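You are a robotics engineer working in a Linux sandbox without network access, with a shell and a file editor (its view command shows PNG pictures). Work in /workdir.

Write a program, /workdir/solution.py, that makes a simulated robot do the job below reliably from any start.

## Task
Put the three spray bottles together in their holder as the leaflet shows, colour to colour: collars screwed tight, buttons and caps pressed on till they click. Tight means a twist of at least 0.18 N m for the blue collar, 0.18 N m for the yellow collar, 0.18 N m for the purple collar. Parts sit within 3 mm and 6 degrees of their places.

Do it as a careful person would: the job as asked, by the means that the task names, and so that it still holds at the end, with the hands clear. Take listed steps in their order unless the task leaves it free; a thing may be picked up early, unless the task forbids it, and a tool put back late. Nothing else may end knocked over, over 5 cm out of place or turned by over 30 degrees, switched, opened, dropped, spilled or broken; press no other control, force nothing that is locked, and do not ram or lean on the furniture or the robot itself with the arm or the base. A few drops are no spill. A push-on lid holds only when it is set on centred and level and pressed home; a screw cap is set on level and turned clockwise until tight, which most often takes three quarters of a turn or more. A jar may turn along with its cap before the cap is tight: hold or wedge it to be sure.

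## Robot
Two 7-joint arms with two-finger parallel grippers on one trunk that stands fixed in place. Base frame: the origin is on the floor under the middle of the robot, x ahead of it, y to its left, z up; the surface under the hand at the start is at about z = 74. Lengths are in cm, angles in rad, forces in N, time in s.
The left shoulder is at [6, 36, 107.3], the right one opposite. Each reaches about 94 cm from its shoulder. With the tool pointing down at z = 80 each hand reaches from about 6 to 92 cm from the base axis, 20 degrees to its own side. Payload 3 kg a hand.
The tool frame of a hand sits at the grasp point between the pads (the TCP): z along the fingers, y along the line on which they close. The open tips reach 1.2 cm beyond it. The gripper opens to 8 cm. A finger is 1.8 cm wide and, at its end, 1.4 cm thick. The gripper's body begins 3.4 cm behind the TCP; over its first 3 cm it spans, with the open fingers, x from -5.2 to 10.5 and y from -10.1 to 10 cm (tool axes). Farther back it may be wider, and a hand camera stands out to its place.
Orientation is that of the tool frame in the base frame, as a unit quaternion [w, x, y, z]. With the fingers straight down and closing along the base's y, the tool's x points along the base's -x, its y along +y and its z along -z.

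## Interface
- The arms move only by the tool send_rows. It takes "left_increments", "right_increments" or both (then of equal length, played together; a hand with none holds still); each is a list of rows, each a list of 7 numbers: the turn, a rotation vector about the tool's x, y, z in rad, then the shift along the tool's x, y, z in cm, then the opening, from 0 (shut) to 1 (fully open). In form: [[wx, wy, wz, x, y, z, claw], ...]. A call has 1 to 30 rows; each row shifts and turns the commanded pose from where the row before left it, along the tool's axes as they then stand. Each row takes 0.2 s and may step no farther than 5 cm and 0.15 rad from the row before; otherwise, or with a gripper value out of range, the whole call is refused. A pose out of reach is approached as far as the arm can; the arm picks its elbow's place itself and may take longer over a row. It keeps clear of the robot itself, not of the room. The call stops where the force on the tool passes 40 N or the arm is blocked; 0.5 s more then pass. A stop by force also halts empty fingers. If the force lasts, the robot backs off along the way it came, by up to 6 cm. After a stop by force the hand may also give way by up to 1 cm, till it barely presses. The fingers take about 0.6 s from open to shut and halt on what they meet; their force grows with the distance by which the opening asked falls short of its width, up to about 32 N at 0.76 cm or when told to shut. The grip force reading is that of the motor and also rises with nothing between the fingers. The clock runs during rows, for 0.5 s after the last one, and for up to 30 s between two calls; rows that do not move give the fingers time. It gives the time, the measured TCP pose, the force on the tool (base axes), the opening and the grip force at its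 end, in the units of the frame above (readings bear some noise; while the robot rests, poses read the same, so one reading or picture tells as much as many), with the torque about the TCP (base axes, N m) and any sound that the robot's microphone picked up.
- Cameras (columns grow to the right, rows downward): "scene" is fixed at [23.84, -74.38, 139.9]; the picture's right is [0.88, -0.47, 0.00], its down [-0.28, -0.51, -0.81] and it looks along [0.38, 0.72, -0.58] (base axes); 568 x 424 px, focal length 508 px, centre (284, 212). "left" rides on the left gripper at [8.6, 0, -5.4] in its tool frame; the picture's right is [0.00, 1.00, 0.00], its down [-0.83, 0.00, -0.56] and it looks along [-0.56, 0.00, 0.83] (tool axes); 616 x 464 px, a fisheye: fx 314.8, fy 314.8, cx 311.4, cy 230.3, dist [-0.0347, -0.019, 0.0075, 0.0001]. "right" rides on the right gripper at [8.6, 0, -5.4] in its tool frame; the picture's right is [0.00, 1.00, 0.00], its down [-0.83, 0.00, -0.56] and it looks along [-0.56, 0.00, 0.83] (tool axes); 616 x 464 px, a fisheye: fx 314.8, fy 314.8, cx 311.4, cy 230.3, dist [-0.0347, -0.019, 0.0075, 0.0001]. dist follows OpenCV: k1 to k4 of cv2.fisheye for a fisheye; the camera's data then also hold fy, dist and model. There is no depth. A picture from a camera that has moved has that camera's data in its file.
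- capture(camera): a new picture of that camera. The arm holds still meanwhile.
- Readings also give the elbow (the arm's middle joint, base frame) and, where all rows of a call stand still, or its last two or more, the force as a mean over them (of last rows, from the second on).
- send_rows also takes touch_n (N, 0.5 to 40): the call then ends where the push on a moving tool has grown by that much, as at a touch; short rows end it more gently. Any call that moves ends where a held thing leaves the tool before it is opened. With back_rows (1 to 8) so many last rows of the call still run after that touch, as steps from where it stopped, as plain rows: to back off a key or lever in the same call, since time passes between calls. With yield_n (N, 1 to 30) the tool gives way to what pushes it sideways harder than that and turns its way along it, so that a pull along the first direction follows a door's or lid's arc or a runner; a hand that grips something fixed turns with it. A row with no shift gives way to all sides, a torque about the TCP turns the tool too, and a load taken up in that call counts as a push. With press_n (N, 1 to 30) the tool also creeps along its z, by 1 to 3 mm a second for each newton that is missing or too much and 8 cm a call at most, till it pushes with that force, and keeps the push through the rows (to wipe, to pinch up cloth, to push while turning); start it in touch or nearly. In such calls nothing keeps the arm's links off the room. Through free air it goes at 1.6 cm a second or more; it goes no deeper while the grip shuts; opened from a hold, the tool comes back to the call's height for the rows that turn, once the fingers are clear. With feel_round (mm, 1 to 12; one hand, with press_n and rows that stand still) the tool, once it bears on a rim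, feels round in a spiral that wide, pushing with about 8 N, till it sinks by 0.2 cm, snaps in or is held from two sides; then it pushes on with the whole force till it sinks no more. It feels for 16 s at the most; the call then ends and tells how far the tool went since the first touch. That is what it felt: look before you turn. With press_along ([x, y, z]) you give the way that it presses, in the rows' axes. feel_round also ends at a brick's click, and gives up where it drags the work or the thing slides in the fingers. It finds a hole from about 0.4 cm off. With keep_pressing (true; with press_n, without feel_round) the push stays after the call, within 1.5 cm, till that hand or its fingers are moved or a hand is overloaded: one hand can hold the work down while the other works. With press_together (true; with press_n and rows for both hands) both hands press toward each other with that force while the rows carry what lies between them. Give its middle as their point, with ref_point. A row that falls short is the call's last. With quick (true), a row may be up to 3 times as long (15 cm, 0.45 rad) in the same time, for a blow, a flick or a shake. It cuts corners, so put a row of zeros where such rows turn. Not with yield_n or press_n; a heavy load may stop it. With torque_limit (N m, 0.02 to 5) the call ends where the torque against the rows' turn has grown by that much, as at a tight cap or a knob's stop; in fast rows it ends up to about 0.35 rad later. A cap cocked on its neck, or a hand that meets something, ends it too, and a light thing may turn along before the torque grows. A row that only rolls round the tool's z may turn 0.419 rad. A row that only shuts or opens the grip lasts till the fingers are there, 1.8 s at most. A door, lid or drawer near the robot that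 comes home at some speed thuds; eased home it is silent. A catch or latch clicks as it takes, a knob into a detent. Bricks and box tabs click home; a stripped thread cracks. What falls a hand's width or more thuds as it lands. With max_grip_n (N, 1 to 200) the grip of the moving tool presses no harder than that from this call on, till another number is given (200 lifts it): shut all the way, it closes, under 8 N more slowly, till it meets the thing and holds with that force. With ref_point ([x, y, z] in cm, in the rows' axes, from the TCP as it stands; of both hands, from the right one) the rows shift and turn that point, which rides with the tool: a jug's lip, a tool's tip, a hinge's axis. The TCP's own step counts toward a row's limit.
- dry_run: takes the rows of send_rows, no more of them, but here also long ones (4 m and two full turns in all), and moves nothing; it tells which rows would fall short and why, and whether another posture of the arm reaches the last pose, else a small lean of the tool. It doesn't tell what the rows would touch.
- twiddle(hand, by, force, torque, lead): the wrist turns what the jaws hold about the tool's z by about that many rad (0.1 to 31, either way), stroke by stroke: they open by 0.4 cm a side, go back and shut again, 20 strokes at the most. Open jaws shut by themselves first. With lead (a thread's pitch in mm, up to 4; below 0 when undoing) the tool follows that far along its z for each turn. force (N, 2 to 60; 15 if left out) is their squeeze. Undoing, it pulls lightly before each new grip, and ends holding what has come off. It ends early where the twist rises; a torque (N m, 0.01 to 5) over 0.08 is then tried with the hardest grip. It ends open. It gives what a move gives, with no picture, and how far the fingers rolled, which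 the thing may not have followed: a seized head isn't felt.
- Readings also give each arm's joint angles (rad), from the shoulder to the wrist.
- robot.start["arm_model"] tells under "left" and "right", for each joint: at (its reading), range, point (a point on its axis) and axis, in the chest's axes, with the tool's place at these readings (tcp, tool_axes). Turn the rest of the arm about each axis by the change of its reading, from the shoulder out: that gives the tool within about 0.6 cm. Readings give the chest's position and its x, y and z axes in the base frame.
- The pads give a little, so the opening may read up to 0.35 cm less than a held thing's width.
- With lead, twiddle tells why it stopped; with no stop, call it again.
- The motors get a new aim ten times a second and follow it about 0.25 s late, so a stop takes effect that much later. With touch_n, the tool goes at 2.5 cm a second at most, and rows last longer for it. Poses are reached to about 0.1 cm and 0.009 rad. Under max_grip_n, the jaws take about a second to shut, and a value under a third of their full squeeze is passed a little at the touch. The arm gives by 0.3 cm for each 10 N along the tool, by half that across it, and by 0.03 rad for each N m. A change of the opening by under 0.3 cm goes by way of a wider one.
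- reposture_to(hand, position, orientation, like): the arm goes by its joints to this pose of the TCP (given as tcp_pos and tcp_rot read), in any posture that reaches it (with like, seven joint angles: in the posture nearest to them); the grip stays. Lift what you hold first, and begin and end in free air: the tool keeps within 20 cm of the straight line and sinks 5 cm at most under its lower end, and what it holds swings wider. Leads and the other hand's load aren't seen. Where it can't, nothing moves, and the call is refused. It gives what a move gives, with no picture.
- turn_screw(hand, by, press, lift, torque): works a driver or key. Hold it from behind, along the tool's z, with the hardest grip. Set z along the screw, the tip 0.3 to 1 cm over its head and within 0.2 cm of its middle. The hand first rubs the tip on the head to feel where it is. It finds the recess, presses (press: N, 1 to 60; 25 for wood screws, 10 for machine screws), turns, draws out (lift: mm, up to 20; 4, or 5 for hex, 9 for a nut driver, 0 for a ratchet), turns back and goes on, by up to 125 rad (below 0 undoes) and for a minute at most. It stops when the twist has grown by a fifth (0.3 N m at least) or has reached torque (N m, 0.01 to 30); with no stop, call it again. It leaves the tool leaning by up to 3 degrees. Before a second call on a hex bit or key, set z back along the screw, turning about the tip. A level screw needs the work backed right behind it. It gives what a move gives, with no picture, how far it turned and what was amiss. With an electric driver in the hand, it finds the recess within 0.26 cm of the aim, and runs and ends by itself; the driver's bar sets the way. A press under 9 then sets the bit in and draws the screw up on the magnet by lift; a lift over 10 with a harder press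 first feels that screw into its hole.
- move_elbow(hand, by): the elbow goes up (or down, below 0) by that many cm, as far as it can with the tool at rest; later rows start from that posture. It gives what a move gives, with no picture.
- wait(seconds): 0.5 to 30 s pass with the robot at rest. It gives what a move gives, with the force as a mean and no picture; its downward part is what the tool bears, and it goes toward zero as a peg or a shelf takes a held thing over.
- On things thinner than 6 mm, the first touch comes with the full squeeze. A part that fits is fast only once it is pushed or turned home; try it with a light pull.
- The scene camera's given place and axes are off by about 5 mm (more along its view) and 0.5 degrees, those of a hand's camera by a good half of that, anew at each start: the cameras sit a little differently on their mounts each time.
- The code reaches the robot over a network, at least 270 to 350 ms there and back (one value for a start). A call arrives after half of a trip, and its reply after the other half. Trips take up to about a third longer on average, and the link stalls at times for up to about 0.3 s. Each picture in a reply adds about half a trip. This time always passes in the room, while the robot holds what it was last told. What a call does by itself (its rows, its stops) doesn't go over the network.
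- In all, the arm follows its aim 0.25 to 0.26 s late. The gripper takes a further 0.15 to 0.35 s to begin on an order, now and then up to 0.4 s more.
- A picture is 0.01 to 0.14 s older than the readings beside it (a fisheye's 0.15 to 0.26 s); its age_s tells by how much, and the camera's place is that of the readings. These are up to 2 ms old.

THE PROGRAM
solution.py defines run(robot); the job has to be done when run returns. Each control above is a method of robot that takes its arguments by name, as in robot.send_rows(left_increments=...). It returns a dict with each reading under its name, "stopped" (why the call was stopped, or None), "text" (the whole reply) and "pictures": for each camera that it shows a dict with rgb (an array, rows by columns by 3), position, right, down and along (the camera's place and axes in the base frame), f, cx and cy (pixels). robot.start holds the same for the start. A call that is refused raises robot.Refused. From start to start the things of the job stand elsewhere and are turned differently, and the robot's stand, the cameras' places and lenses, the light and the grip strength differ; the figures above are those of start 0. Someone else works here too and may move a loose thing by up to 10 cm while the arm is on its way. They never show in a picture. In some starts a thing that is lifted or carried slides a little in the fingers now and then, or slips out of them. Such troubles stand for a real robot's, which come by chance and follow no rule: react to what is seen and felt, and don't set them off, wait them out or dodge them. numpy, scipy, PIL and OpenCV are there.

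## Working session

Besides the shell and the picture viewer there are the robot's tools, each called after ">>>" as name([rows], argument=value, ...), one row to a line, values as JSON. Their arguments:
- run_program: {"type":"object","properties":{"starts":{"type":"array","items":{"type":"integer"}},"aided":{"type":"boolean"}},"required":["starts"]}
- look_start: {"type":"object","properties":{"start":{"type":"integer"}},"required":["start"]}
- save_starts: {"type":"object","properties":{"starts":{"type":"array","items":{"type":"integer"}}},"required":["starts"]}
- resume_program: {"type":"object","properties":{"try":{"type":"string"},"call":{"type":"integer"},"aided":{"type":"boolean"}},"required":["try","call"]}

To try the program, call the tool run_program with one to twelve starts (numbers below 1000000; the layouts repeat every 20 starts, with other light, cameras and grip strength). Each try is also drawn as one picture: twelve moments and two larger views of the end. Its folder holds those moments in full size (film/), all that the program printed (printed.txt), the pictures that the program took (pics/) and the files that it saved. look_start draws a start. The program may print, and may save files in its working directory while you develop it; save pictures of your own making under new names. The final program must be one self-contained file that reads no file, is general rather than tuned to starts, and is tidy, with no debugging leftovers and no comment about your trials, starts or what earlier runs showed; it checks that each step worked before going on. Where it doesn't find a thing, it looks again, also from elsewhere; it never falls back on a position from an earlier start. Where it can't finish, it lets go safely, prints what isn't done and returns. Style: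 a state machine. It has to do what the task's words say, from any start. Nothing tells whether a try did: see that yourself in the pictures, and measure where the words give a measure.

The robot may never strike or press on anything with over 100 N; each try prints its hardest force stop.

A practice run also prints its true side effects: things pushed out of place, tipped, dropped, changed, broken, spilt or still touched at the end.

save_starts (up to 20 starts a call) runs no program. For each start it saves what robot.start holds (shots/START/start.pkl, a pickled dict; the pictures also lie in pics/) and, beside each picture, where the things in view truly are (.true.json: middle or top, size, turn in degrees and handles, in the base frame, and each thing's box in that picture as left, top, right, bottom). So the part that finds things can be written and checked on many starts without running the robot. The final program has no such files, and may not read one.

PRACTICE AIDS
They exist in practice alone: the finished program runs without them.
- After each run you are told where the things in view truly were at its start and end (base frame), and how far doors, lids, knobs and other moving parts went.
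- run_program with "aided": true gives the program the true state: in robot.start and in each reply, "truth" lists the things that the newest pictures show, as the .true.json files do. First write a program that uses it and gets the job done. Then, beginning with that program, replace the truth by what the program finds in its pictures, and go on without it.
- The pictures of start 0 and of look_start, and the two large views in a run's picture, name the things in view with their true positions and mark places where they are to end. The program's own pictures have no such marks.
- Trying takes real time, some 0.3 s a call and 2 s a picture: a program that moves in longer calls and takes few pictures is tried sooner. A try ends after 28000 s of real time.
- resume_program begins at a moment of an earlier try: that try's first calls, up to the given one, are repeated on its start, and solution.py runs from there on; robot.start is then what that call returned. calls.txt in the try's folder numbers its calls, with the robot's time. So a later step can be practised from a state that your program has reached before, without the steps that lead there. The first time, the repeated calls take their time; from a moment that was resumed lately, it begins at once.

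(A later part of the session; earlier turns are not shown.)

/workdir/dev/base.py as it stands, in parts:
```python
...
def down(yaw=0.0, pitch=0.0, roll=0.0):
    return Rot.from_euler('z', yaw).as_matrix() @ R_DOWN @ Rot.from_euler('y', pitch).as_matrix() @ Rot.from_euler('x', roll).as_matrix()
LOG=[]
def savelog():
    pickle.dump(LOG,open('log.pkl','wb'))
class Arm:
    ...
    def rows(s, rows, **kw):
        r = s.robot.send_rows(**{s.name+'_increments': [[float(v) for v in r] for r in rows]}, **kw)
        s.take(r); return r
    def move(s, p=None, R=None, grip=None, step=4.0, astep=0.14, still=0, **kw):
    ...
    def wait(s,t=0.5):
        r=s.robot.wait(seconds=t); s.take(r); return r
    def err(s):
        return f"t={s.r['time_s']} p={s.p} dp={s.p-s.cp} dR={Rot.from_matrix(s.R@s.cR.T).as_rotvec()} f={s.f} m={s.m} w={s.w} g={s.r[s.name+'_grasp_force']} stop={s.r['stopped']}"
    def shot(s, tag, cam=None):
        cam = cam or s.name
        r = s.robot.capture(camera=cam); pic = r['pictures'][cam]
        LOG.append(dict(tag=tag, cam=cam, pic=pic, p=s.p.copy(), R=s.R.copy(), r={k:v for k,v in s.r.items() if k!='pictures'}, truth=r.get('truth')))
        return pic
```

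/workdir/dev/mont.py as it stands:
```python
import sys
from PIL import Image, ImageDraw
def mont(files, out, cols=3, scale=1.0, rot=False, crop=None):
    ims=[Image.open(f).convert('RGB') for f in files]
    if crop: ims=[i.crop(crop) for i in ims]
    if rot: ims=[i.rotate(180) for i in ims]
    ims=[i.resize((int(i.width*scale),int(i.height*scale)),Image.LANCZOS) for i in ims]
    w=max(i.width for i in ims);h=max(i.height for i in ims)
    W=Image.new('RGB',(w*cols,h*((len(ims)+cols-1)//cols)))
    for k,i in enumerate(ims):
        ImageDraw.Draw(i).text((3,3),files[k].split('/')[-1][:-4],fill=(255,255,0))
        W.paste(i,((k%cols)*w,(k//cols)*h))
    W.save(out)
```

View /tmp/a.png

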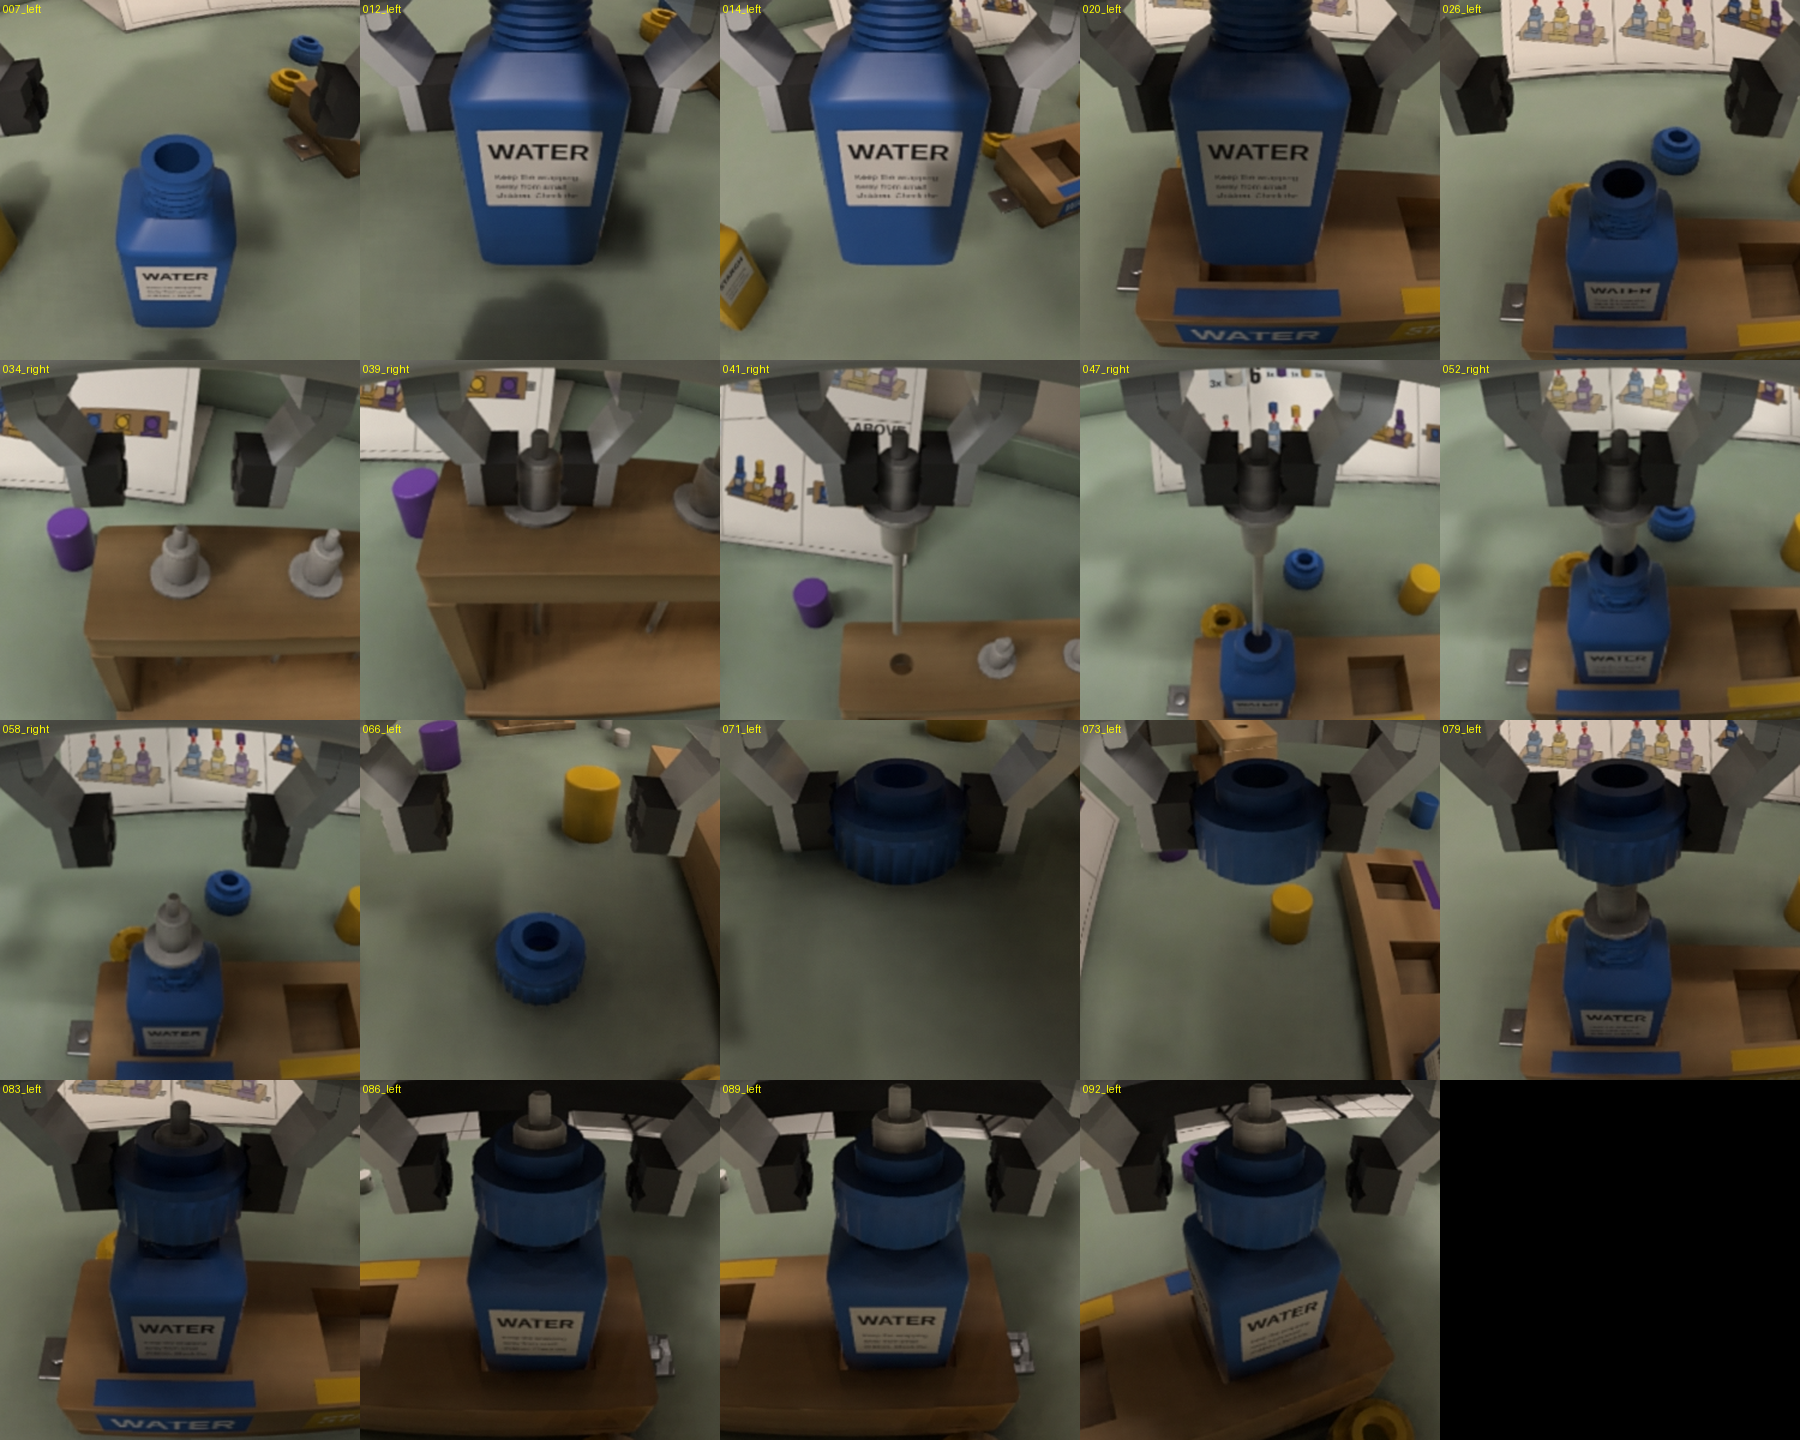

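```bash
cd /workdir && cat >> dev/base.py <<'EOF'
def servo(A,p,R=None,n=2):
    p=np.array(p,float); R=A.cR if R is None else R
    A.move(p,R,still=1)
    for i in range(n):
        A.move(A.cp+p-A.p, still=1)
    print('   servo',A.p-p, Rot.from_matrix(A.R@R.T).as_rotvec())
def find(r,name):
    return [(t['centre'],t['yaw'],t['tilt'],t['foot_top_z']) for t in r['truth'] if t['name']==name]
def say(A,tag):
    extra=[l[:90] for l in A.r['text'].split('\n') if not l.startswith(('time_s','left_','right_','chest','left joints','right joints','stopped'))]
    print(tag,A.err()[:190],extra)
EOF
cat dev/base.py > solution.py; cat >> solution.py <<'EOF'
def run(robot):
    R = Arm(robot,'right'); L = Arm(robot,'left')
    L.move(grip=0,still=4); say(L,'grip')
    L.wait(2); say(L,'mean')
    for i in range(6):
        L.rows([[0,0,0.02,0,0,0,0]]+[[0]*7]*5); say(L,'turn')
        if abs(L.m[2])>0.27: break
    L.cp,L.cR=L.p.copy(),L.R.copy()
    L.move(grip=0.7,still=4); say(L,'open'); L.move(L.cp+[0,0,10]); L.move(R=down(1.5)); L.move([50,30,100],down(0))
    R.move([43.8,-11.8,95],down(0),grip=0.4); R.move([43.8,-11.8,82]); say(R,'at'); R.shot('button_pre')
    for d in ([0,0,0],[0,0,0],[.03,0,0],[.03,0,0],[.03,0,0],[-.03,0,0],[-.03,0,0],[-.03,0,0],[0,.05,0],[0,.05,0],[0,-.05,0],[0,-.05,0],[0,0,-1],[0,0,-1],[0,0,1],[0,0,1]):
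        p0=R.p; R.move(R.cp+d,still=1); print(d,R.p-p0,R.p-R.cp)
    servo(R,[43.8,-11.8,77]); R.move(R.cp+[0,0,-3],step=0.5,touch_n=4); say(R,'table')
    R.move(R.cp+[0,0,0.3]); say(R,'up'); R.move(grip=0,still=4); say(R,'grip'); R.shot('button_grip')
    R.move([43.8,-11.8,92]); R.shot('button_held')
    R.move([58.8,1.475,92]); servo(R,[58.8,1.475,89]); R.shot('button_over')
    R.move(R.cp+[0,0,-3],step=0.3,touch_n=3); say(R,'touch'); R.shot('button_on'); print(find(LOG[-1],'spray button'))
    for i in range(14):
        R.move(R.cp+[0,0,-0.1],still=3); say(R,'push')
        if R.f[2]>30: break
    R.shot('button_pushed'); print(find(LOG[-1],'spray button'))
    R.move(R.cp+[0,0,0.5]); R.move(grip=0.5,still=4); R.move(R.cp+[0,0,4]); R.shot('button_done'); print(find(LOG[-1],'spray button'))
    R.move([50.4,-30.2,94],grip=0.7); servo(R,[50.4,-30.2,82]); R.shot('cap_pre')
    servo(R,[50.4,-30.2,76.6],n=1); R.move(grip=0,still=4); say(R,'grip'); R.shot('cap_grip')
    R.move([50.4,-30.2,94]); R.shot('cap_held')
    R.move([58.8,1.475,94]); servo(R,[58.8,1.475,91]); R.shot('cap_over')
    R.move(R.cp+[0,0,-5],step=0.3,touch_n=3); say(R,'touch'); R.shot('cap_on'); print(find(LOG[-1],'blue cap'))
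    for i in range(14):
        R.move(R.cp+[0,0,-0.1],still=3); say(R,'push')
        if R.f[2]>30: break
    R.shot('cap_pushed'); print(find(LOG[-1],'blue cap'))
    R.move(R.cp+[0,0,0.5]); R.move(grip=0.7,still=4); R.move(R.cp+[0,0,4]); R.shot('cap_done'); print(find(LOG[-1],'blue cap'))
    savelog()
EOF
```

```text
(no output)
```

>>> resume_program(try="004_start0", call=74, aided=true)

```text
start 0: the program ran to its end; ended at 339 s after 103 calls; force stops 7, the hardest at 54 N; side effects: none; picture: runs/005_start0/film.png
truly, at the start (base frame, cm): blue bottle middle [52.2, 20.0, 78.6], turned 66.0 degrees; spray pump middle [71.9, -32.8, 80.9], turned -73.0 degrees; yellow bottle middle [58.6, 29.8, 78.6], turned 132.0 degrees; spray pump middle [73.6, -38.1, 80.9], turned -73.0 degrees; purple bottle middle [43.8, 25.2, 78.6], turned 65.0 degrees; spray pump middle [75.2, -43.3, 80.9], turned -73.0 degrees; blue collar middle [70.6, -2.6, 75.1], turned 99.0 degrees; spray button middle [64.0, -32.3, 74.7], turned 20.0 degrees; blue cap middle [50.4, -30.2, 75.8], turned -54.0 degrees; yellow collar middle [64.8, 4.1, 75.1], turned -8.0 degrees; spray button middle [63.1, -27.4, 74.7], turned -64.0 degrees; yellow cap middle [67.8, -12.7, 75.8], turned 120.0 degrees; purple collar middle [43.1, 3.7, 75.1], turned 144.0 degrees; spray button middle [43.8, -11.8, 74.7], turned 168.0 degrees; purple cap middle [78.6, -22.8, 75.8], turned -3.0 degrees; pump stand middle [73.6, -38.1, 78.8], turned -73.0 degrees
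truly, at the end (base frame, cm): blue bottle middle [58.8, 1.5, 79.4], turned 88.0 degrees; spray pump middle [58.8, 1.5, 81.2], turned -92.0 degrees; yellow bottle middle [58.6, 29.8, 78.6], turned 132.0 degrees; spray pump middle [73.6, -38.1, 80.9], turned -73.0 degrees; purple bottle middle [43.8, 25.2, 78.6], turned 65.0 degrees; spray pump middle [75.2, -43.3, 80.9], turned -73.0 degrees; blue collar middle [58.8, 1.5, 83.9], turned -76.0 degrees; spray button middle [64.0, -32.3, 74.7], turned 20.0 degrees; blue cap middle [58.8, 2.4, 86.7], turned -62.0 degrees; yellow collar middle [64.8, 4.1, 75.1], turned -8.0 degrees; spray button middle [63.1, -27.4, 74.7], turned -64.0 degrees; yellow cap middle [67.8, -12.7, 75.8], turned 120.0 degrees; purple collar middle [43.1, 3.7, 75.1], turned 144.0 degrees; spray button middle [43.1, -5.2, 74.7], turned -139.0 degrees; purple cap middle [78.6, -22.8, 75.8], turned -3.0 degrees; spray leaflet middle [93.5, -7.2, 87.3], turned -85.0 degrees
  -0.01  0.03] dR=[-0.    -0.     0.002] f=[-0.2 -1.   0.8] m=[0.03 0.01 0.02] w=3.05 g=32.3 stop=None ['stops so far: 6, the hardest at 54 N']
push t=315.4 p=[58.86  1.33 90.61] dp=[-0.03  0.    0.03] dR=[-0.002 -0.     0.002] f=[ 0.4 -0.2  0.6] m=[-0.04  0.    0.02] w=3.05 g=31.6 stop=None ['stops so far: 6, the hardest at 54 N']
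push t=317.1 p=[58.89  1.34 90.5 ] dp=[0.   0.01 0.02] dR=[-0.002 -0.     0.002] f=[ 0.   0.2 -1.2] m=[ 0.   -0.02  0.03] w=3.05 g=31.6 stop=None ['stops so far: 6, the hardest at 54 N']
push t=318.8 p=[58.87  1.33 90.36] dp=[-0.02  0.   -0.02] dR=[-0.002 -0.     0.002] f=[-0.5 -1.1  0. ] m=[-0.02 -0.02  0.  ] w=3.05 g=32.9 stop=None ['stops so far: 6, the hardest at 54 N']
push t=320.4 p=[58.98  1.29 90.27] dp=[ 0.09 -0.04 -0.01] dR=[-0.002 -0.     0.002] f=[-0.5 -0.4 -0.6] m=[0.01 0.01 0.  ] w=3.05 g=31.9 stop=None ['stops so far: 6, the hardest at 54 N']
push t=322.1 p=[58.87  1.31 90.18] dp=[-0.02 -0.02 -0.  ] dR=[-0.002 -0.     0.002] f=[ 0.4 -0.7  0.2] m=[ 0.01 -0.02  0.  ] w=3.05 g=32.3 stop=None ['stops so far: 6, the hardest at 54 N']
push t=323.7 p=[58.86  1.32 90.18] dp=[-0.03 -0.01  0.1 ] dR=[-0.002 -0.     0.002] f=[-0.7 -0.1 -0.1] m=[ 0.03 -0.03 -0.02] w=3.05 g=31.7 stop=None ['stops so far: 6, the hardest at 54 N']
push t=325.4 p=[58.88  1.32 90.07] dp=[-0.01 -0.01  0.09] dR=[-0.002 -0.     0.002] f=[ 0.4 -0.2 -0.5] m=[ 0.    0.   -0.02] w=3.05 g=32.1 stop=None ['stops so far: 6, the hardest at 54 N']
push t=327.0 p=[58.91  1.31 89.96] dp=[ 0.02 -0.02  0.08] dR=[-0.002 -0.     0.002] f=[ 0.1 -0.8 -0.4] m=[-0.03  0.04  0.  ] w=3.05 g=32.3 stop=None ['stops so far: 6, the hardest at 54 N']
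push t=328.7 p=[58.91  1.33 89.87] dp=[0.02 0.   0.09] dR=[-0.002 -0.     0.002] f=[-0.2 -0.1  0.2] m=[-0.03  0.    0.01] w=3.05 g=31.5 stop=None ['stops so far: 6, the hardest at 54 N']
push t=330.3 p=[58.94  1.4  89.77] dp=[0.05 0.07 0.09] dR=[-0.002 -0.     0.002] f=[-0.1 -0.1 -0.8] m=[ 0.06 -0.01  0.01] w=3.05 g=32.1 stop=None ['stops so far: 6, the hardest at 54 N']
push t=332.0 p=[58.98  1.25 89.67] dp=[ 0.09 -0.08  0.09] dR=[-0.002 -0.     0.002] f=[-0.2 -0.2  0.7] m=[ 0.    0.01 -0.03] w=3.05 g=31.7 stop=None ['stops so far: 6, the hardest at 54 N']
push t=333.6 p=[58.95  1.4  89.66] dp=[0.06 0.07 0.18] dR=[-0.002 -0.     0.002] f=[-0.7  1.4 -0.1] m=[0.   0.01 0.02] w=3.05 g=32.1 stop=None ['stops so far: 6, the hardest at 54 N']
[([58.9, 1.6, 88.8], -59.0, 14, [86.5, 91.2])]
[([58.8, 2.4, 86.7], -62.0, 17, [84.3, 89.1])]
```

```bash
cd /workdir; cut -c1-170 runs/005_start0/printed.txt | head -62; python3 -c "
import sys,glob; sys.path.insert(0,'dev')
from mont import mont
f=sorted(glob.glob('runs/005_start0/pics/*.png'))[-14:]
print(len(f))
mont(f,'/tmp/a.png',rot=True,cols=5,scale=1.2,crop=(158,130,458,430))
"
```

```text
grip t=185.4 p=[58.8   1.42 85.28] dp=[0. 0. 0.] dR=[0. 0. 0.] f=[-0.3 -0.3  0.2] m=[-0.01  0.03  0.  ] w=3.37 g=32.0 stop=None []
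mean t=188.2 p=[58.8   1.42 85.28] dp=[0. 0. 0.] dR=[0. 0. 0.] f=[ 0.2  0.3 -0.7] m=[ 0.02 -0.03 -0.02] w=3.37 g=32.4 stop=None []
turn t=190.2 p=[58.8   1.42 85.28] dp=[0. 0. 0.] dR=[-0.002 -0.001 -0.018] f=[-0.2  0.2  0.7] m=[0.   0.02 0.  ] w=3.37 g=31.8 stop=None []
turn t=192.3 p=[58.82  1.45 85.29] dp=[0.02 0.03 0.01] dR=[-0.002 -0.001 -0.041] f=[-1.1 -0.7 -0.6] m=[ 0.02  0.01 -0.04] w=3.37 g=32.0 stop=None []
turn t=194.3 p=[58.81  1.44 85.29] dp=[0.01 0.02 0.01] dR=[-0.002 -0.001 -0.058] f=[-0.1 -1.  -0.2] m=[ 0.    0.02 -0.01] w=3.37 g=31.8 stop=None []
turn t=196.4 p=[58.8   1.43 85.29] dp=[0.   0.01 0.01] dR=[-0.002 -0.    -0.074] f=[-0.4  0.9  0.7] m=[0.02 0.02 0.23] w=3.37 g=32.1 stop=None []
turn t=198.5 p=[58.8   1.45 85.31] dp=[0.   0.03 0.03] dR=[-0.     0.001 -0.091] f=[ 0.1 -0.8 -3.1] m=[-0.01  0.01  0.24] w=3.37 g=32.1 stop=None []
turn t=200.5 p=[58.81  1.44 85.32] dp=[0.01 0.02 0.04] dR=[-0.     0.001 -0.109] f=[0.3 0.  0.1] m=[ 0.02 -0.03  0.32] w=3.37 g=31.8 stop=None []
open t=202.8 p=[58.8   1.44 85.32] dp=[-0.01  0.    0.  ] dR=[-0.    -0.003 -0.01 ] f=[-0.4  0.2 -0.3] m=[ 0.    0.   -0.01] w=5.56 g=0.0 stop=None []
at t=216.4 p=[ 43.7  -12.22  81.93] dp=[-0.1  -0.42 -0.07] dR=[-0.002  0.004  0.002] f=[-1.  -0.1  0.1] m=[0.01 0.   0.03] w=3.23 g=0.1 stop=None []
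[0, 0, 0] [ 0.03 -0.01 -0.05] [-0.07 -0.43 -0.12]
[0, 0, 0] [0. 0. 0.] [-0.07 -0.43 -0.12]
[0.03, 0, 0] [ 0.06  0.1  -0.03] [-0.04 -0.33 -0.15]
[0.03, 0, 0] [0.05 0.08 0.14] [-0.02 -0.25 -0.01]
[0.03, 0, 0] [ 0.02  0.07 -0.02] [-0.03 -0.18 -0.03]
[-0.03, 0, 0] [0.01 0.   0.01] [ 0.01 -0.18 -0.02]
[-0.03, 0, 0] [0.01 0.01 0.1 ] [ 0.05 -0.17  0.08]
[-0.03, 0, 0] [-0.09  0.06 -0.13] [-0.01 -0.11 -0.05]
[0, 0.05, 0] [0.05 0.09 0.01] [ 0.04 -0.07 -0.04]
[0, 0.05, 0] [-0.05  0.12  0.01] [-0.01  0.   -0.03]
[0, -0.05, 0] [ 0.05 -0.15  0.  ] [ 0.04 -0.1  -0.03]
[0, -0.05, 0] [ 0.    0.01 -0.01] [ 0.04 -0.04 -0.04]
[0, 0, -1] [-0.01 -0.05 -0.97] [ 0.03 -0.09 -0.01]
[0, 0, -1] [-0.01  0.03 -0.85] [ 0.02 -0.06  0.14]
[0, 0, 1] [-0.01 -0.03  0.84] [ 0.01 -0.09 -0.02]
[0, 0, 1] [0.04 0.09 0.95] [ 0.05  0.   -0.07]
   servo [-0.01  0.05 -0.05] [-0.002  0.004  0.   ]
table t=242.7 p=[ 43.71 -11.62  75.23] dp=[0. 0. 0.] dR=[0. 0. 0.] f=[-0.2  0.5  0.1] m=[0.02 0.03 0.  ] w=3.23 g=0.1 stop=stopped in row 5 (right hand): the force on the
up t=243.8 p=[ 43.74 -11.69  75.47] dp=[ 0.03 -0.07 -0.06] dR=[-0.002 -0.     0.   ] f=[0.1 0.  0.5] m=[-0.02 -0.04 -0.03] w=3.23 g=0.0 stop=None []
grip t=246.0 p=[ 43.74 -11.67  75.48] dp=[ 0.03 -0.05 -0.05] dR=[-0.002 -0.     0.   ] f=[ 0.7 -0.2 -0.5] m=[ 0.   -0.02  0.  ] w=1.38 g=32.1 stop=None []
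   servo [-1.9   -2.685  0.92 ] [ 0.165 -0.21   0.114]
touch t=257.2 p=[56.88 -1.23 89.76] dp=[0. 0. 0.] dR=[0. 0. 0.] f=[-0.2 -1.6  0.4] m=[ 0.05 -0.14  0.04] w=1.38 g=32.3 stop=stopped in row 3 (right hand): the force on th
[([64.0, -32.3, 74.7], 20.0, 0, [74.0, 75.5]), ([63.1, -27.4, 74.7], -64.0, 0, [74.0, 75.5]), ([57.1, -1.1, 89.1], 174.0, 16, [88.1, 90.1])]
push t=259.4 p=[56.87 -1.25 89.71] dp=[-0.01 -0.02  0.05] dR=[-0.002  0.002 -0.   ] f=[-0.6 -0.7  1.4] m=[ 0.2  -0.13  0.04] w=1.38 g=32.2 stop=None ['stops so far: 4, th
push t=261.0 p=[56.88 -1.27 89.66] dp=[ 0.   -0.04  0.1 ] dR=[-0.002  0.    -0.002] f=[ 0.5 -1.4  1.4] m=[ 0.15 -0.12 -0.05] w=1.38 g=31.8 stop=None ['stops so far: 4, th
push t=262.6 p=[56.87 -1.25 89.58] dp=[-0.01 -0.02  0.12] dR=[-0.002  0.    -0.002] f=[-0.9 -1.7  3. ] m=[ 0.14 -0.15 -0.05] w=1.38 g=31.9 stop=None ['stops so far: 4, th
push t=264.3 p=[56.87 -1.25 89.53] dp=[-0.01 -0.02  0.17] dR=[-0.002 -0.002 -0.002] f=[-0.7 -1.6  3. ] m=[ 0.14 -0.2  -0.03] w=1.38 g=32.0 stop=None ['stops so far: 4, th
push t=265.9 p=[56.91 -1.27 89.44] dp=[ 0.03 -0.04  0.18] dR=[ 0.001 -0.004 -0.004] f=[-2.3 -1.   4.8] m=[ 0.2  -0.26 -0.09] w=1.38 g=32.0 stop=None ['stops so far: 4, th
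push t=267.6 p=[56.95 -1.27 89.39] dp=[ 0.07 -0.04  0.23] dR=[ 0.001 -0.006 -0.002] f=[-1.4 -1.9  5.1] m=[ 0.17 -0.26 -0.05] w=1.38 g=32.1 stop=None ['stops so far: 4, th
push t=269.2 p=[56.83 -1.3  89.08] dp=[-0.05 -0.07  0.02] dR=[-0.006  0.004 -0.   ] f=[-0.5 -0.2 -0.8] m=[-0.01  0.01  0.01] w=1.38 g=32.3 stop=None ['stops so far: 4, th
push t=270.8 p=[56.83 -1.29 89.01] dp=[-0.05 -0.06  0.05] dR=[-0.006  0.004 -0.   ] f=[-0.2  0.4 -0.7] m=[0.04 0.03 0.01] w=1.38 g=31.7 stop=None ['stops so far: 4, the h
push t=272.5 p=[56.83 -1.29 89.01] dp=[-0.05 -0.06  0.15] dR=[-0.006  0.004 -0.   ] f=[-1.  0.  0.] m=[ 0.   -0.01  0.02] w=1.38 g=32.3 stop=None ['stops so far: 4, the h
push t=274.1 p=[56.87 -1.3  88.86] dp=[-0.01 -0.07  0.1 ] dR=[-0.006  0.004 -0.   ] f=[-0.2  0.6 -0.4] m=[-0.01 -0.05  0.01] w=1.38 g=32.0 stop=None ['stops so far: 4, th
push t=275.7 p=[56.86 -1.29 88.73] dp=[-0.02 -0.06  0.07] dR=[-0.006  0.004 -0.   ] f=[ 0.  -0.3 -0.2] m=[-0.02 -0.02 -0.02] w=1.38 g=32.0 stop=None ['stops so far: 4, th
push t=277.4 p=[56.94 -1.21 88.55] dp=[ 0.06  0.02 -0.01] dR=[-0.006  0.004 -0.   ] f=[ 1.5 -0.2  0.1] m=[-0.02 -0.01 -0.03] w=1.38 g=32.2 stop=None ['stops so far: 4, th
push t=279.0 p=[56.92 -1.19 88.44] dp=[ 0.04  0.04 -0.02] dR=[-0.006  0.004 -0.   ] f=[-1.2 -0.9 -0.4] m=[ 0.02 -0.01  0.  ] w=1.38 g=31.4 stop=None ['stops so far: 4, th
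push t=280.7 p=[56.92 -1.19 88.44] dp=[0.04 0.04 0.08] dR=[-0.006  0.004 -0.   ] f=[ 0.1  0.3 -0.6] m=[-0.03  0.01 -0.01] w=1.38 g=31.9 stop=None ['stops so far: 4, the h
[([64.0, -32.3, 74.7], 20.0, 0, [74.0, 75.5]), ([63.1, -27.4, 74.7], -64.0, 0, [74.0, 75.5]), ([57.1, -1.1, 87.8], 174.0, 15, [86.8, 88.8])]
[([64.0, -32.3, 74.7], 20.0, 0, [74.0, 75.5]), ([63.1, -27.4, 74.7], -64.0, 0, [74.0, 75.5]), ([43.1, -5.2, 74.7], -139.0, 93, [73.8, 75.6])]
   servo [-0.01  0.13 -0.12] [-0.003  0.008  0.   ]
   servo [-0.03  0.07 -0.03] [-0.003  0.008  0.   ]
grip t=298.5 p=[ 50.41 -30.25  76.81] dp=[ 0.02 -0.14  0.36] dR=[-0.008  0.004 -0.001] f=[ 1.1 -1.9  4.7] m=[-0.09 -0.02  0.  ] w=3.08 g=31.9 stop=None ['stops so far: 4,
   servo [ 0.13  -0.155  0.   ] [ 0.055 -0.003 -0.02 ]
touch t=310.0 p=[58.89  1.33 90.88] dp=[0. 0. 0.] dR=[0. 0. 0.] f=[-1.1 -3.2  0.2] m=[ 0.19 -0.02 -0.07] w=3.05 g=32.3 stop=stopped in row 3 (right hand): the force on th
[([58.9, 1.6, 90.1], -59.0, 14, [87.7, 92.4])]
push t=312.1 p=[58.86  1.34 90.81] dp=[-0.03  0.01  0.03] dR=[ 0.004 -0.     0.002] f=[ 0.  -1.3  0.2] m=[ 0.15 -0.01  0.  ] w=3.05 g=31.9 stop=None ['stops so far: 6, th
push t=313.8 p=[58.89  1.32 90.71] dp=[ 0.   -0.01  0.03] dR=[-0.    -0.     0.002] f=[-0.2 -1.   0.8] m=[0.03 0.01 0.02] w=3.05 g=32.3 stop=None ['stops so far: 6, the h
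push t=315.4 p=[58.86  1.33 90.61] dp=[-0.03  0.    0.03] dR=[-0.002 -0.     0.002] f=[ 0.4 -0.2  0.6] m=[-0.04  0.    0.02] w=3.05 g=31.6 stop=None ['stops so far: 6, th
push t=317.1 p=[58.89  1.34 90.5 ] dp=[0.   0.01 0.02] dR=[-0.002 -0.     0.002] f=[ 0.   0.2 -1.2] m=[ 0.   -0.02  0.03] w=3.05 g=31.6 stop=None ['stops so far: 6, the h
push t=318.8 p=[58.87  1.33 90.36] dp=[-0.02  0.   -0.02] dR=[-0.002 -0.     0.002] f=[-0.5 -1.1  0. ] m=[-0.02 -0.02  0.  ] w=3.05 g=32.9 stop=None ['stops so far: 6, th
push t=320.4 p=[58.98  1.29 90.27] dp=[ 0.09 -0.04 -0.01] dR=[-0.002 -0.     0.002] f=[-0.5 -0.4 -0.6] m=[0.01 0.01 0.  ] w=3.05 g=31.9 stop=None ['stops so far: 6, the h
push t=322.1 p=[58.87  1.31 90.18] dp=[-0.02 -0.02 -0.  ] dR=[-0.002 -0.     0.002] f=[ 0.4 -0.7  0.2] m=[ 0.01 -0.02  0.  ] w=3.05 g=32.3 stop=None ['stops so far: 6, th
14
```

View /tmp/a.png

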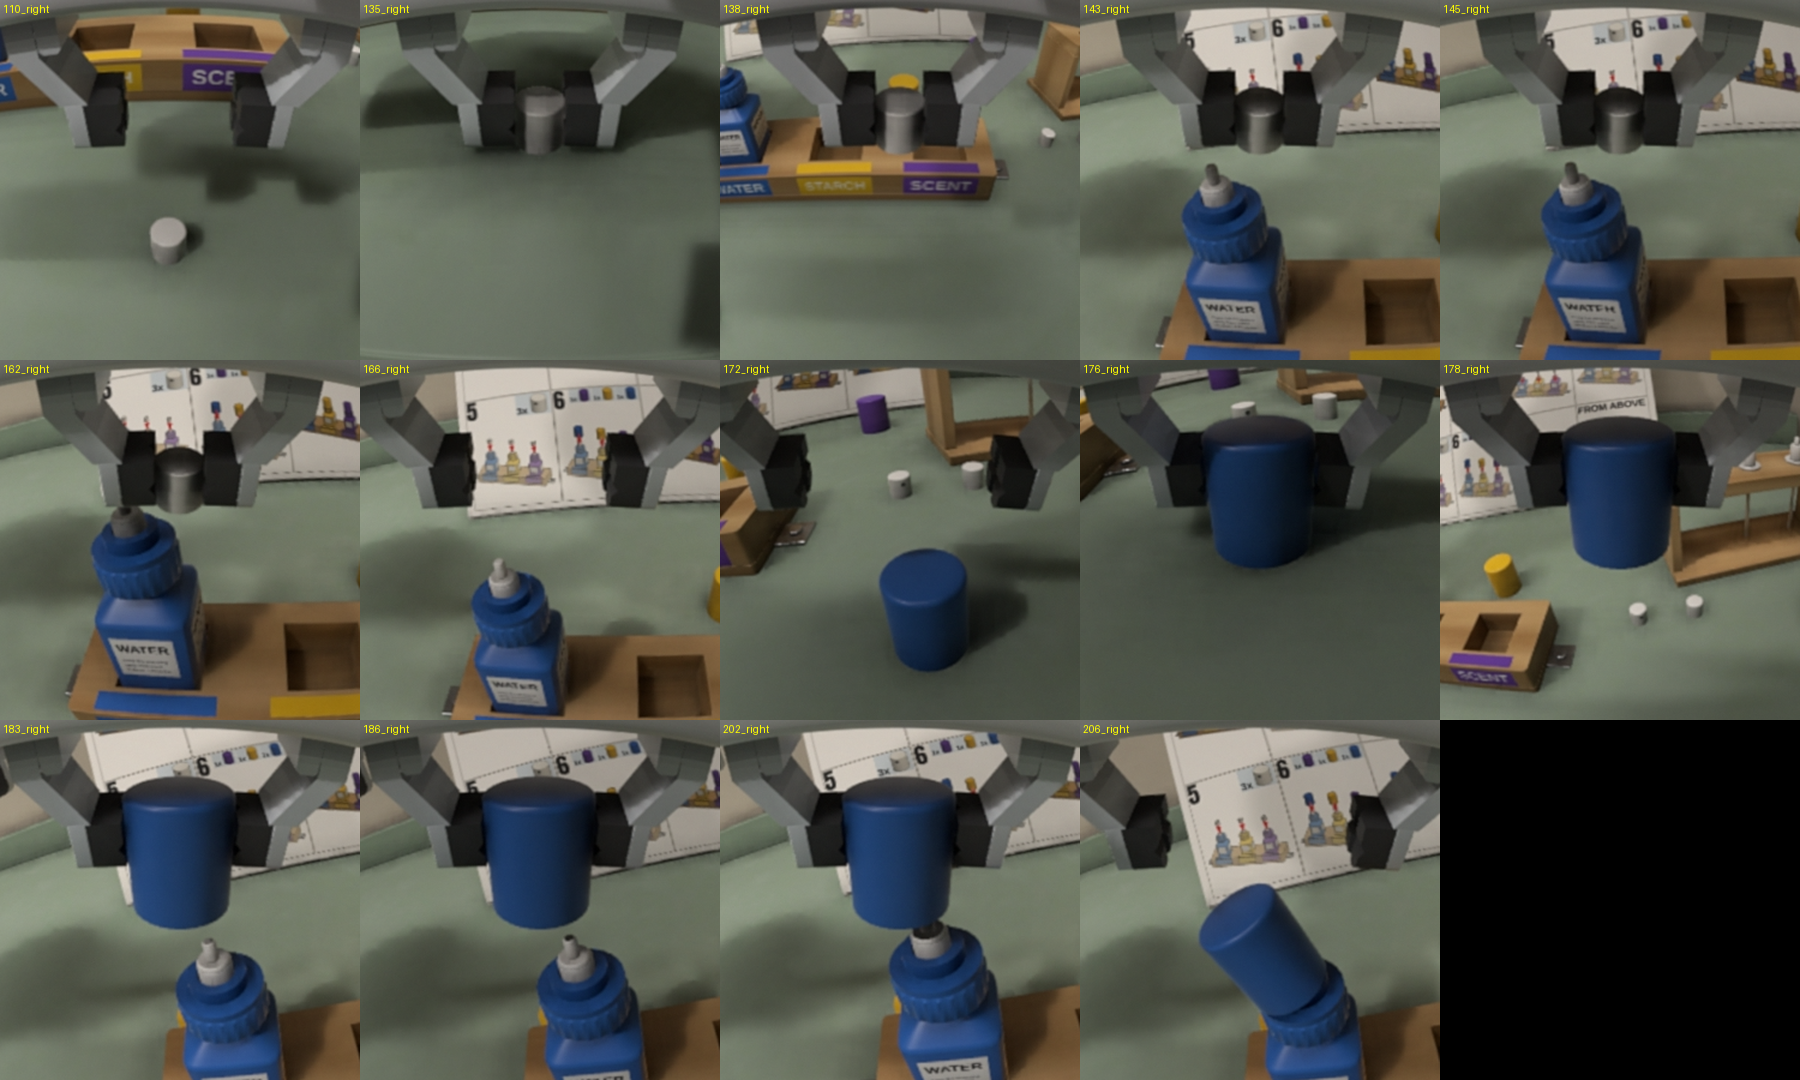

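```bash
cd /workdir; sed -n 72,125p runs/005_start0/calls.txt | cut -c1-200 | tr '\n' ';'; python3 -c "
import sys,glob,pickle; sys.path.insert(0,'dev')
from mont import mont
f=sorted(glob.glob('runs/005_start0/film/*.png'))
mont(f[5:11],'/tmp/a.png',cols=3,scale=0.9)
L=pickle.load(open('runs/005_start0/log.pkl','rb'))
print(L[3]['r']['text'])
"
```

```text
72 145.6 s capture;73 182.8 s twiddle;74 182.9 s capture;75 185.4 s send_rows;76 188.2 s wait;77 190.2 s send_rows;78 192.3 s send_rows;79 194.3 s send_rows;80 196.4 s send_rows;81 198.5 s send_rows;82 200.5 s send_rows;83 202.8 s send_rows;84 204.2 s send_rows;85 210.2 s send_rows;86 212.7 s send_rows;87 214.7 s send_rows;88 216.4 s send_rows;89 216.7 s capture;90 218.1 s send_rows;91 219.4 s send_rows;92 220.7 s send_rows;93 221.9 s send_rows;94 223.2 s send_rows;95 224.4 s send_rows;96 225.6 s send_rows;97 226.9 s send_rows;98 228.1 s send_rows;99 229.3 s send_rows;100 230.6 s send_rows;101 231.8 s send_rows;102 233.1 s send_rows;103 234.3 s send_rows;104 235.6 s send_rows;105 236.8 s send_rows;106 238.3 s send_rows;107 239.6 s send_rows;108 240.8 s send_rows;109 242.7 s send_rows;110 243.8 s send_rows;111 246.0 s send_rows;112 246.4 s capture;113 248.4 s send_rows;114 248.7 s capture;115 250.5 s send_rows;116 252.0 s send_rows;117 253.6 s send_rows;118 255.1 s send_rows;119 255.4 s capture;120 257.2 s send_rows;121 257.5 s capture;122 259.4 s send_rows;123 261.0 s send_rows;124 262.6 s send_rows;125 264.3 s send_rows;time_s: 255.1
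left_tcp_pos: [61.03, 8.5, 94.6]
left_tcp_rot: [-0.017, -0.656, 0.754, 0.022]
left_force: [0.8, 1.4, 0.3]
left_moment: [-0.15, 0.08, -0.04]
left_grip_width: 5.56
left_grasp_force: 0.0
left_joint angles: [-0.588, 1.724, 1.854, 1.787, -1.618, 1.911, -3.67]
left_elbow: [36.81, 46.93, 104.61]
right_tcp_pos: [56.9, -1.21, 89.92]
right_tcp_rot: [0.102, -0.06, 0.99, 0.082]
right_force: [0.2, -0.8, -0.5]
right_moment: [0.06, 0.05, 0.03]
right_grip_width: 1.38
right_grasp_force: 32.1
right_joint angles: [0.339, 0.367, 0.251, 2.162, -0.122, 0.365, 0.55]
right_elbow: [23.01, -27.81, 133.74]
right hand out of reach, approached as far as the arm can: row 2 (row 2: the arm would meet the other arm; short by 1.2 cm and 0.0 rad)
right joints allow a turn about the tool's z of: [2.269, -4.887]
chest position: [0.02, 0.05, 107.31]
chest axes: [[1.0, 0.0, -0.0004], [0.0, 1.0, -0.0004], [0.0004, 0.0004, 1.0]]
stops so far: 4, the hardest at 54 N
stopped in row 3 (left hand): the force on the tool passed its limit at 54 N (the readings are from after the stop) (hand on the other arm); the commanded pose is now the measured one
```

View /tmp/a.png

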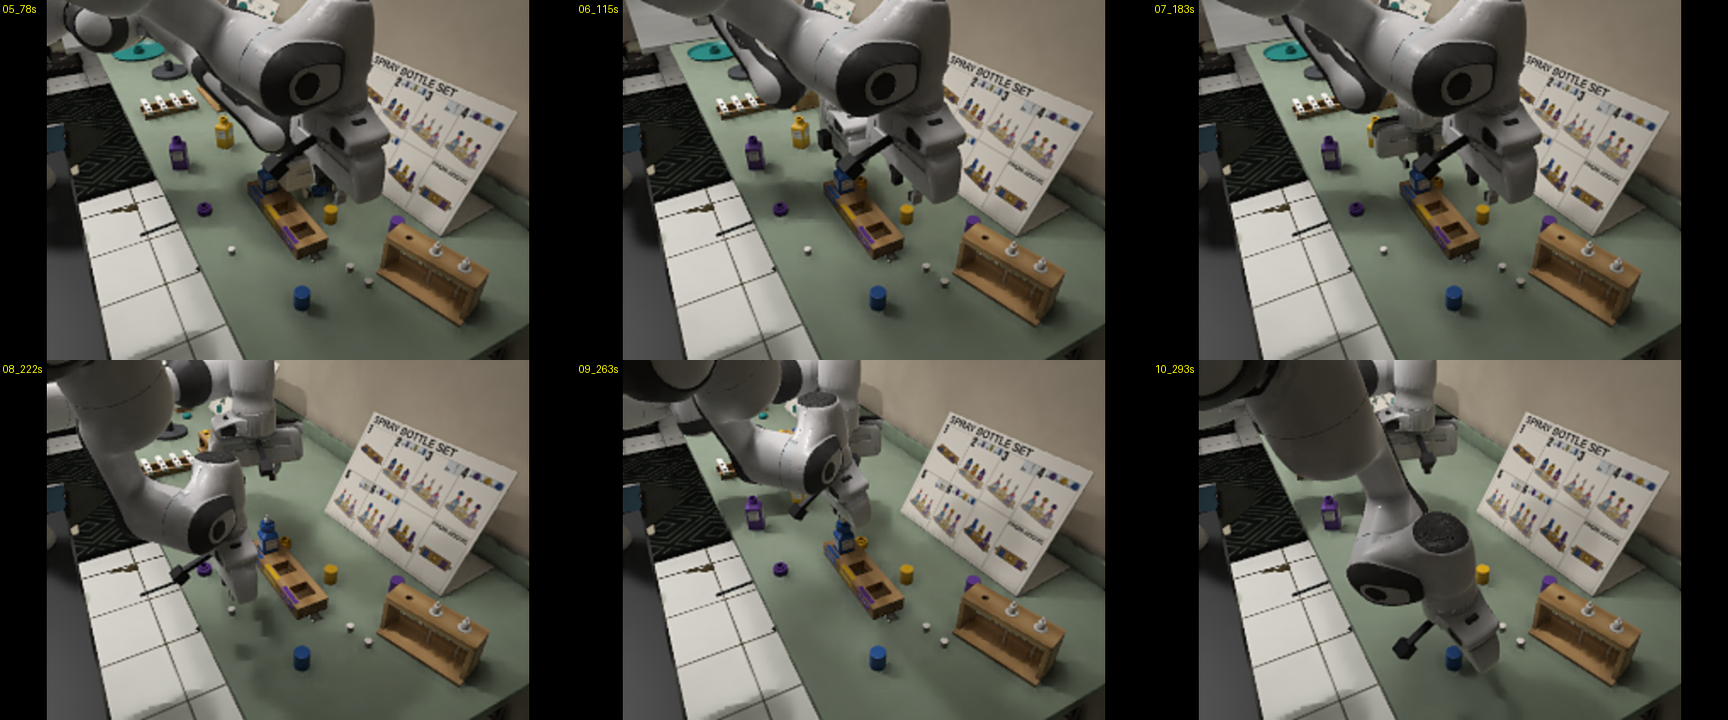

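```bash
cd /workdir && cat dev/base.py > solution.py; cat >> solution.py <<'EOF'
def run(robot):
    R = Arm(robot,'right'); L = Arm(robot,'left')
    say(L,'start'); print(L.r['left_joint angles'])
    L.move(L.cp+[0,0,12])
    while L.r['left_joint angles'][6]<-0.5:
        L.move(R=Rot.from_rotvec([0,0,0.7]).as_matrix()@L.cR)
    L.move([50,35,100],down(0)); say(L,'parked'); print(L.r['left_joint angles'])
    R.move([43.8,-11.8,95],down(0),grip=0.4)
    servo(R,[43.8,-11.8,77]); R.move(R.cp+[0,0,-1.55]); R.move(grip=0,still=4); say(R,'grip'); R.shot('button_grip')
    R.move([43.8,-11.8,92]); R.shot('button_held')
    R.move([58.8,1.475,92]); servo(R,[58.8,1.475,88.4]); R.shot('button_over')
    R.move(R.cp+[0,0,-3],step=0.3,touch_n=3); say(R,'touch'); R.shot('button_on'); print(find(LOG[-1],'spray button'))
    for i in range(14):
        R.move(R.cp+[0,0,-0.1],still=3); say(R,'push')
        if R.f[2]>25: break
    R.shot('button_pushed'); print(find(LOG[-1],'spray button'))
    R.move(R.cp+[0,0,0.5]); R.move(grip=0.5,still=4); R.move(R.cp+[0,0,4]); R.shot('button_done'); print(find(LOG[-1],'spray button'))
    R.move([50.4,-30.2,94],grip=0.7); servo(R,[50.4,-30.2,82]); R.shot('cap_pre')
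    servo(R,[50.4,-30.2,76.6],n=1); R.move(grip=0,still=4); say(R,'grip'); R.shot('cap_grip')
    R.move([50.4,-30.2,94]); R.shot('cap_held')
    R.move([58.8,1.475,94]); servo(R,[58.8,1.475,91]); R.shot('cap_over')
    R.move(R.cp+[0,0,-5],step=0.3,touch_n=3); say(R,'touch'); R.shot('cap_on'); print(find(LOG[-1],'blue cap'))
    for i in range(14):
        R.move(R.cp+[0,0,-0.1],still=3); say(R,'push')
        if R.f[2]>28: break
    R.shot('cap_pushed'); print(find(LOG[-1],'blue cap'))
    R.move(R.cp+[0,0,0.5]); R.move(grip=0.7,still=4); R.move(R.cp+[0,0,4]); R.shot('cap_done'); print(find(LOG[-1],'blue cap'))
    R.move(R.cp+[0,0,5]); R.move([50,-12,100],down(0))
    L.move([50,22,104],down(-1.57,-0.9)); L.shot('hand'); LOG[-1]['other']=(R.p,R.R)
    R.move(R=down(-1.5)); L.shot('hand'); LOG[-1]['other']=(R.p,R.R)
    R.move(R=down(0))
    savelog()
EOF
```

```text
(no output)
```

>>> resume_program(try="004_start0", call=74, aided=true)

```text
start 0: the program ran to its end; ended at 312 s after 82 calls; force stops 0; side effects: none; picture: runs/006_start0/film.png
truly, at the start (base frame, cm): blue bottle middle [52.2, 20.0, 78.6], turned 66.0 degrees; spray pump middle [71.9, -32.8, 80.9], turned -73.0 degrees; yellow bottle middle [58.6, 29.8, 78.6], turned 132.0 degrees; spray pump middle [73.6, -38.1, 80.9], turned -73.0 degrees; purple bottle middle [43.8, 25.2, 78.6], turned 65.0 degrees; spray pump middle [75.2, -43.3, 80.9], turned -73.0 degrees; blue collar middle [70.6, -2.6, 75.1], turned 99.0 degrees; spray button middle [64.0, -32.3, 74.7], turned 20.0 degrees; blue cap middle [50.4, -30.2, 75.8], turned -54.0 degrees; yellow collar middle [64.8, 4.1, 75.1], turned -8.0 degrees; spray button middle [63.1, -27.4, 74.7], turned -64.0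 degrees; yellow cap middle [67.8, -12.7, 75.8], turned 120.0 degrees; purple collar middle [43.1, 3.7, 75.1], turned 144.0 degrees; spray button middle [43.8, -11.8, 74.7], turned 168.0 degrees; purple cap middle [78.6, -22.8, 75.8], turned -3.0 degrees; pump stand middle [73.6, -38.1, 78.8], turned -73.0 degrees
truly, at the end (base frame, cm): blue bottle middle [58.8, 1.5, 79.4], turned 90.0 degrees; yellow bottle middle [58.6, 29.8, 78.6], turned 132.0 degrees; spray pump middle [73.6, -38.1, 80.9], turned -73.0 degrees; purple bottle middle [43.8, 25.2, 78.6], turned 65.0 degrees; spray pump middle [75.2, -43.3, 80.9], turned -73.0 degrees; blue collar middle [58.8, 1.5, 83.9], turned -72.0 degrees; spray button middle [64.0, -32.3, 74.7], turned 20.0 degrees; blue cap middle [58.8, 1.5, 86.5], turned -58.0 degrees; yellow collar middle [64.8, 4.1, 75.1], turned -8.0 degrees; spray button middle [63.1, -27.4, 74.7], turned -64.0 degrees; yellow cap middle [67.8, -12.7, 75.8], turned 120.0 degrees; purple collar middle [43.1, 3.7, 75.1], turned 144.0 degrees; purple cap middle [78.6, -22.8, 75.8], turned -3.0 degrees; pump stand middle [73.6, -38.1, 78.8], turned -73.0 degrees; blue sock peg middle [66.4, 54.1, 78.8], turned -90.0 degrees
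[-0.2 -0.8  0.9] m=[0.   0.02 0.  ] w=3.03 g=31.8 stop=None []
   servo [-0.01  -0.105  0.02 ] [0. 0. 0.]
touch t=266.9 p=[58.93  1.21 87.6 ] dp=[0. 0. 0.] dR=[0. 0. 0.] f=[ 0.3 -0.1  0.4] m=[ 0.04  0.03 -0.01] w=3.03 g=31.8 stop=stopped in row 14 (right hand): the force on the tool changed by as much []
[([58.9, 1.2, 86.9], -54.0, 0, [85.1, 88.8])]
push t=269.0 p=[58.9   1.16 87.6 ] dp=[-0.03 -0.05  0.1 ] dR=[ 0.002  0.    -0.   ] f=[ 0.8 -0.1  2. ] m=[ 0.04 -0.02 -0.01] w=3.03 g=32.0 stop=None []
push t=270.7 p=[58.92  1.21 87.58] dp=[-0.01  0.    0.18] dR=[0. 0. 0.] f=[-0.7  0.   4.2] m=[-0.01  0.07 -0.01] w=3.03 g=32.1 stop=None []
push t=272.3 p=[58.89  1.24 87.59] dp=[-0.04  0.03  0.29] dR=[0. 0. 0.] f=[-0.6  0.4  4.6] m=[ 0.05  0.01 -0.04] w=3.03 g=32.0 stop=None []
push t=274.0 p=[58.91  1.21 87.58] dp=[-0.02  0.    0.38] dR=[ 0.002  0.    -0.   ] f=[-0.1  0.1  5.5] m=[0.03 0.04 0.02] w=3.03 g=32.1 stop=None []
push t=275.6 p=[58.96  1.25 87.58] dp=[0.03 0.04 0.48] dR=[ 0.002  0.    -0.   ] f=[-0.6 -0.8  7.9] m=[0.01 0.09 0.  ] w=3.03 g=32.2 stop=None []
push t=277.3 p=[59.    1.28 87.56] dp=[0.07 0.07 0.56] dR=[ 0.002 -0.     0.002] f=[-1.2 -1.5  9.7] m=[-0.01  0.11  0.02] w=3.03 g=32.2 stop=None []
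push t=279.0 p=[59.    1.29 87.56] dp=[0.07 0.08 0.66] dR=[ 0.004 -0.002 -0.   ] f=[ 0.8 -1.  11.7] m=[0.05 0.13 0.03] w=3.03 g=32.2 stop=None []
push t=280.6 p=[59.02  1.33 87.55] dp=[0.09 0.12 0.75] dR=[ 0.006 -0.002 -0.   ] f=[-0.5 -2.2 14.9] m=[0.07 0.12 0.  ] w=3.03 g=32.3 stop=None []
push t=282.3 p=[59.08  1.36 87.53] dp=[0.15 0.15 0.83] dR=[ 0.006 -0.002 -0.   ] f=[-0.6 -1.5 17.2] m=[ 0.03  0.15 -0.02] w=3.03 g=32.1 stop=None []
push t=283.9 p=[59.09  1.36 87.52] dp=[0.16 0.15 0.92] dR=[ 0.006 -0.002 -0.   ] f=[ 0.5 -2.  16.2] m=[0.06 0.13 0.03] w=3.03 g=31.9 stop=None []
push t=285.6 p=[59.11  1.35 87.51] dp=[0.18 0.14 1.01] dR=[ 0.008 -0.004 -0.   ] f=[-0.6 -0.9 17.8] m=[0.12 0.23 0.  ] w=3.03 g=32.1 stop=None []
push t=287.2 p=[59.22  1.34 87.43] dp=[0.29 0.13 1.03] dR=[ 0.008 -0.004 -0.   ] f=[ 1.1 -0.8 20.8] m=[ 0.16  0.12 -0.04] w=3.02 g=31.7 stop=None []
push t=288.9 p=[59.25  1.36 87.41] dp=[0.32 0.15 1.11] dR=[ 0.008 -0.006 -0.   ] f=[ 0.3 -1.7 21.4] m=[ 0.13  0.18 -0.01] w=3.02 g=32.1 stop=None []
push t=290.5 p=[59.22  1.32 87.39] dp=[0.29 0.11 1.19] dR=[ 0.01  -0.008 -0.   ] f=[ 1.4 -0.3 23.1] m=[ 0.18  0.16 -0.02] w=3.02 g=31.6 stop=None []
[([59.2, 1.3, 86.8], -53.0, 4, [84.8, 88.8])]
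[([58.8, 1.5, 86.5], -58.0, 0, [84.6, 88.4])]
```

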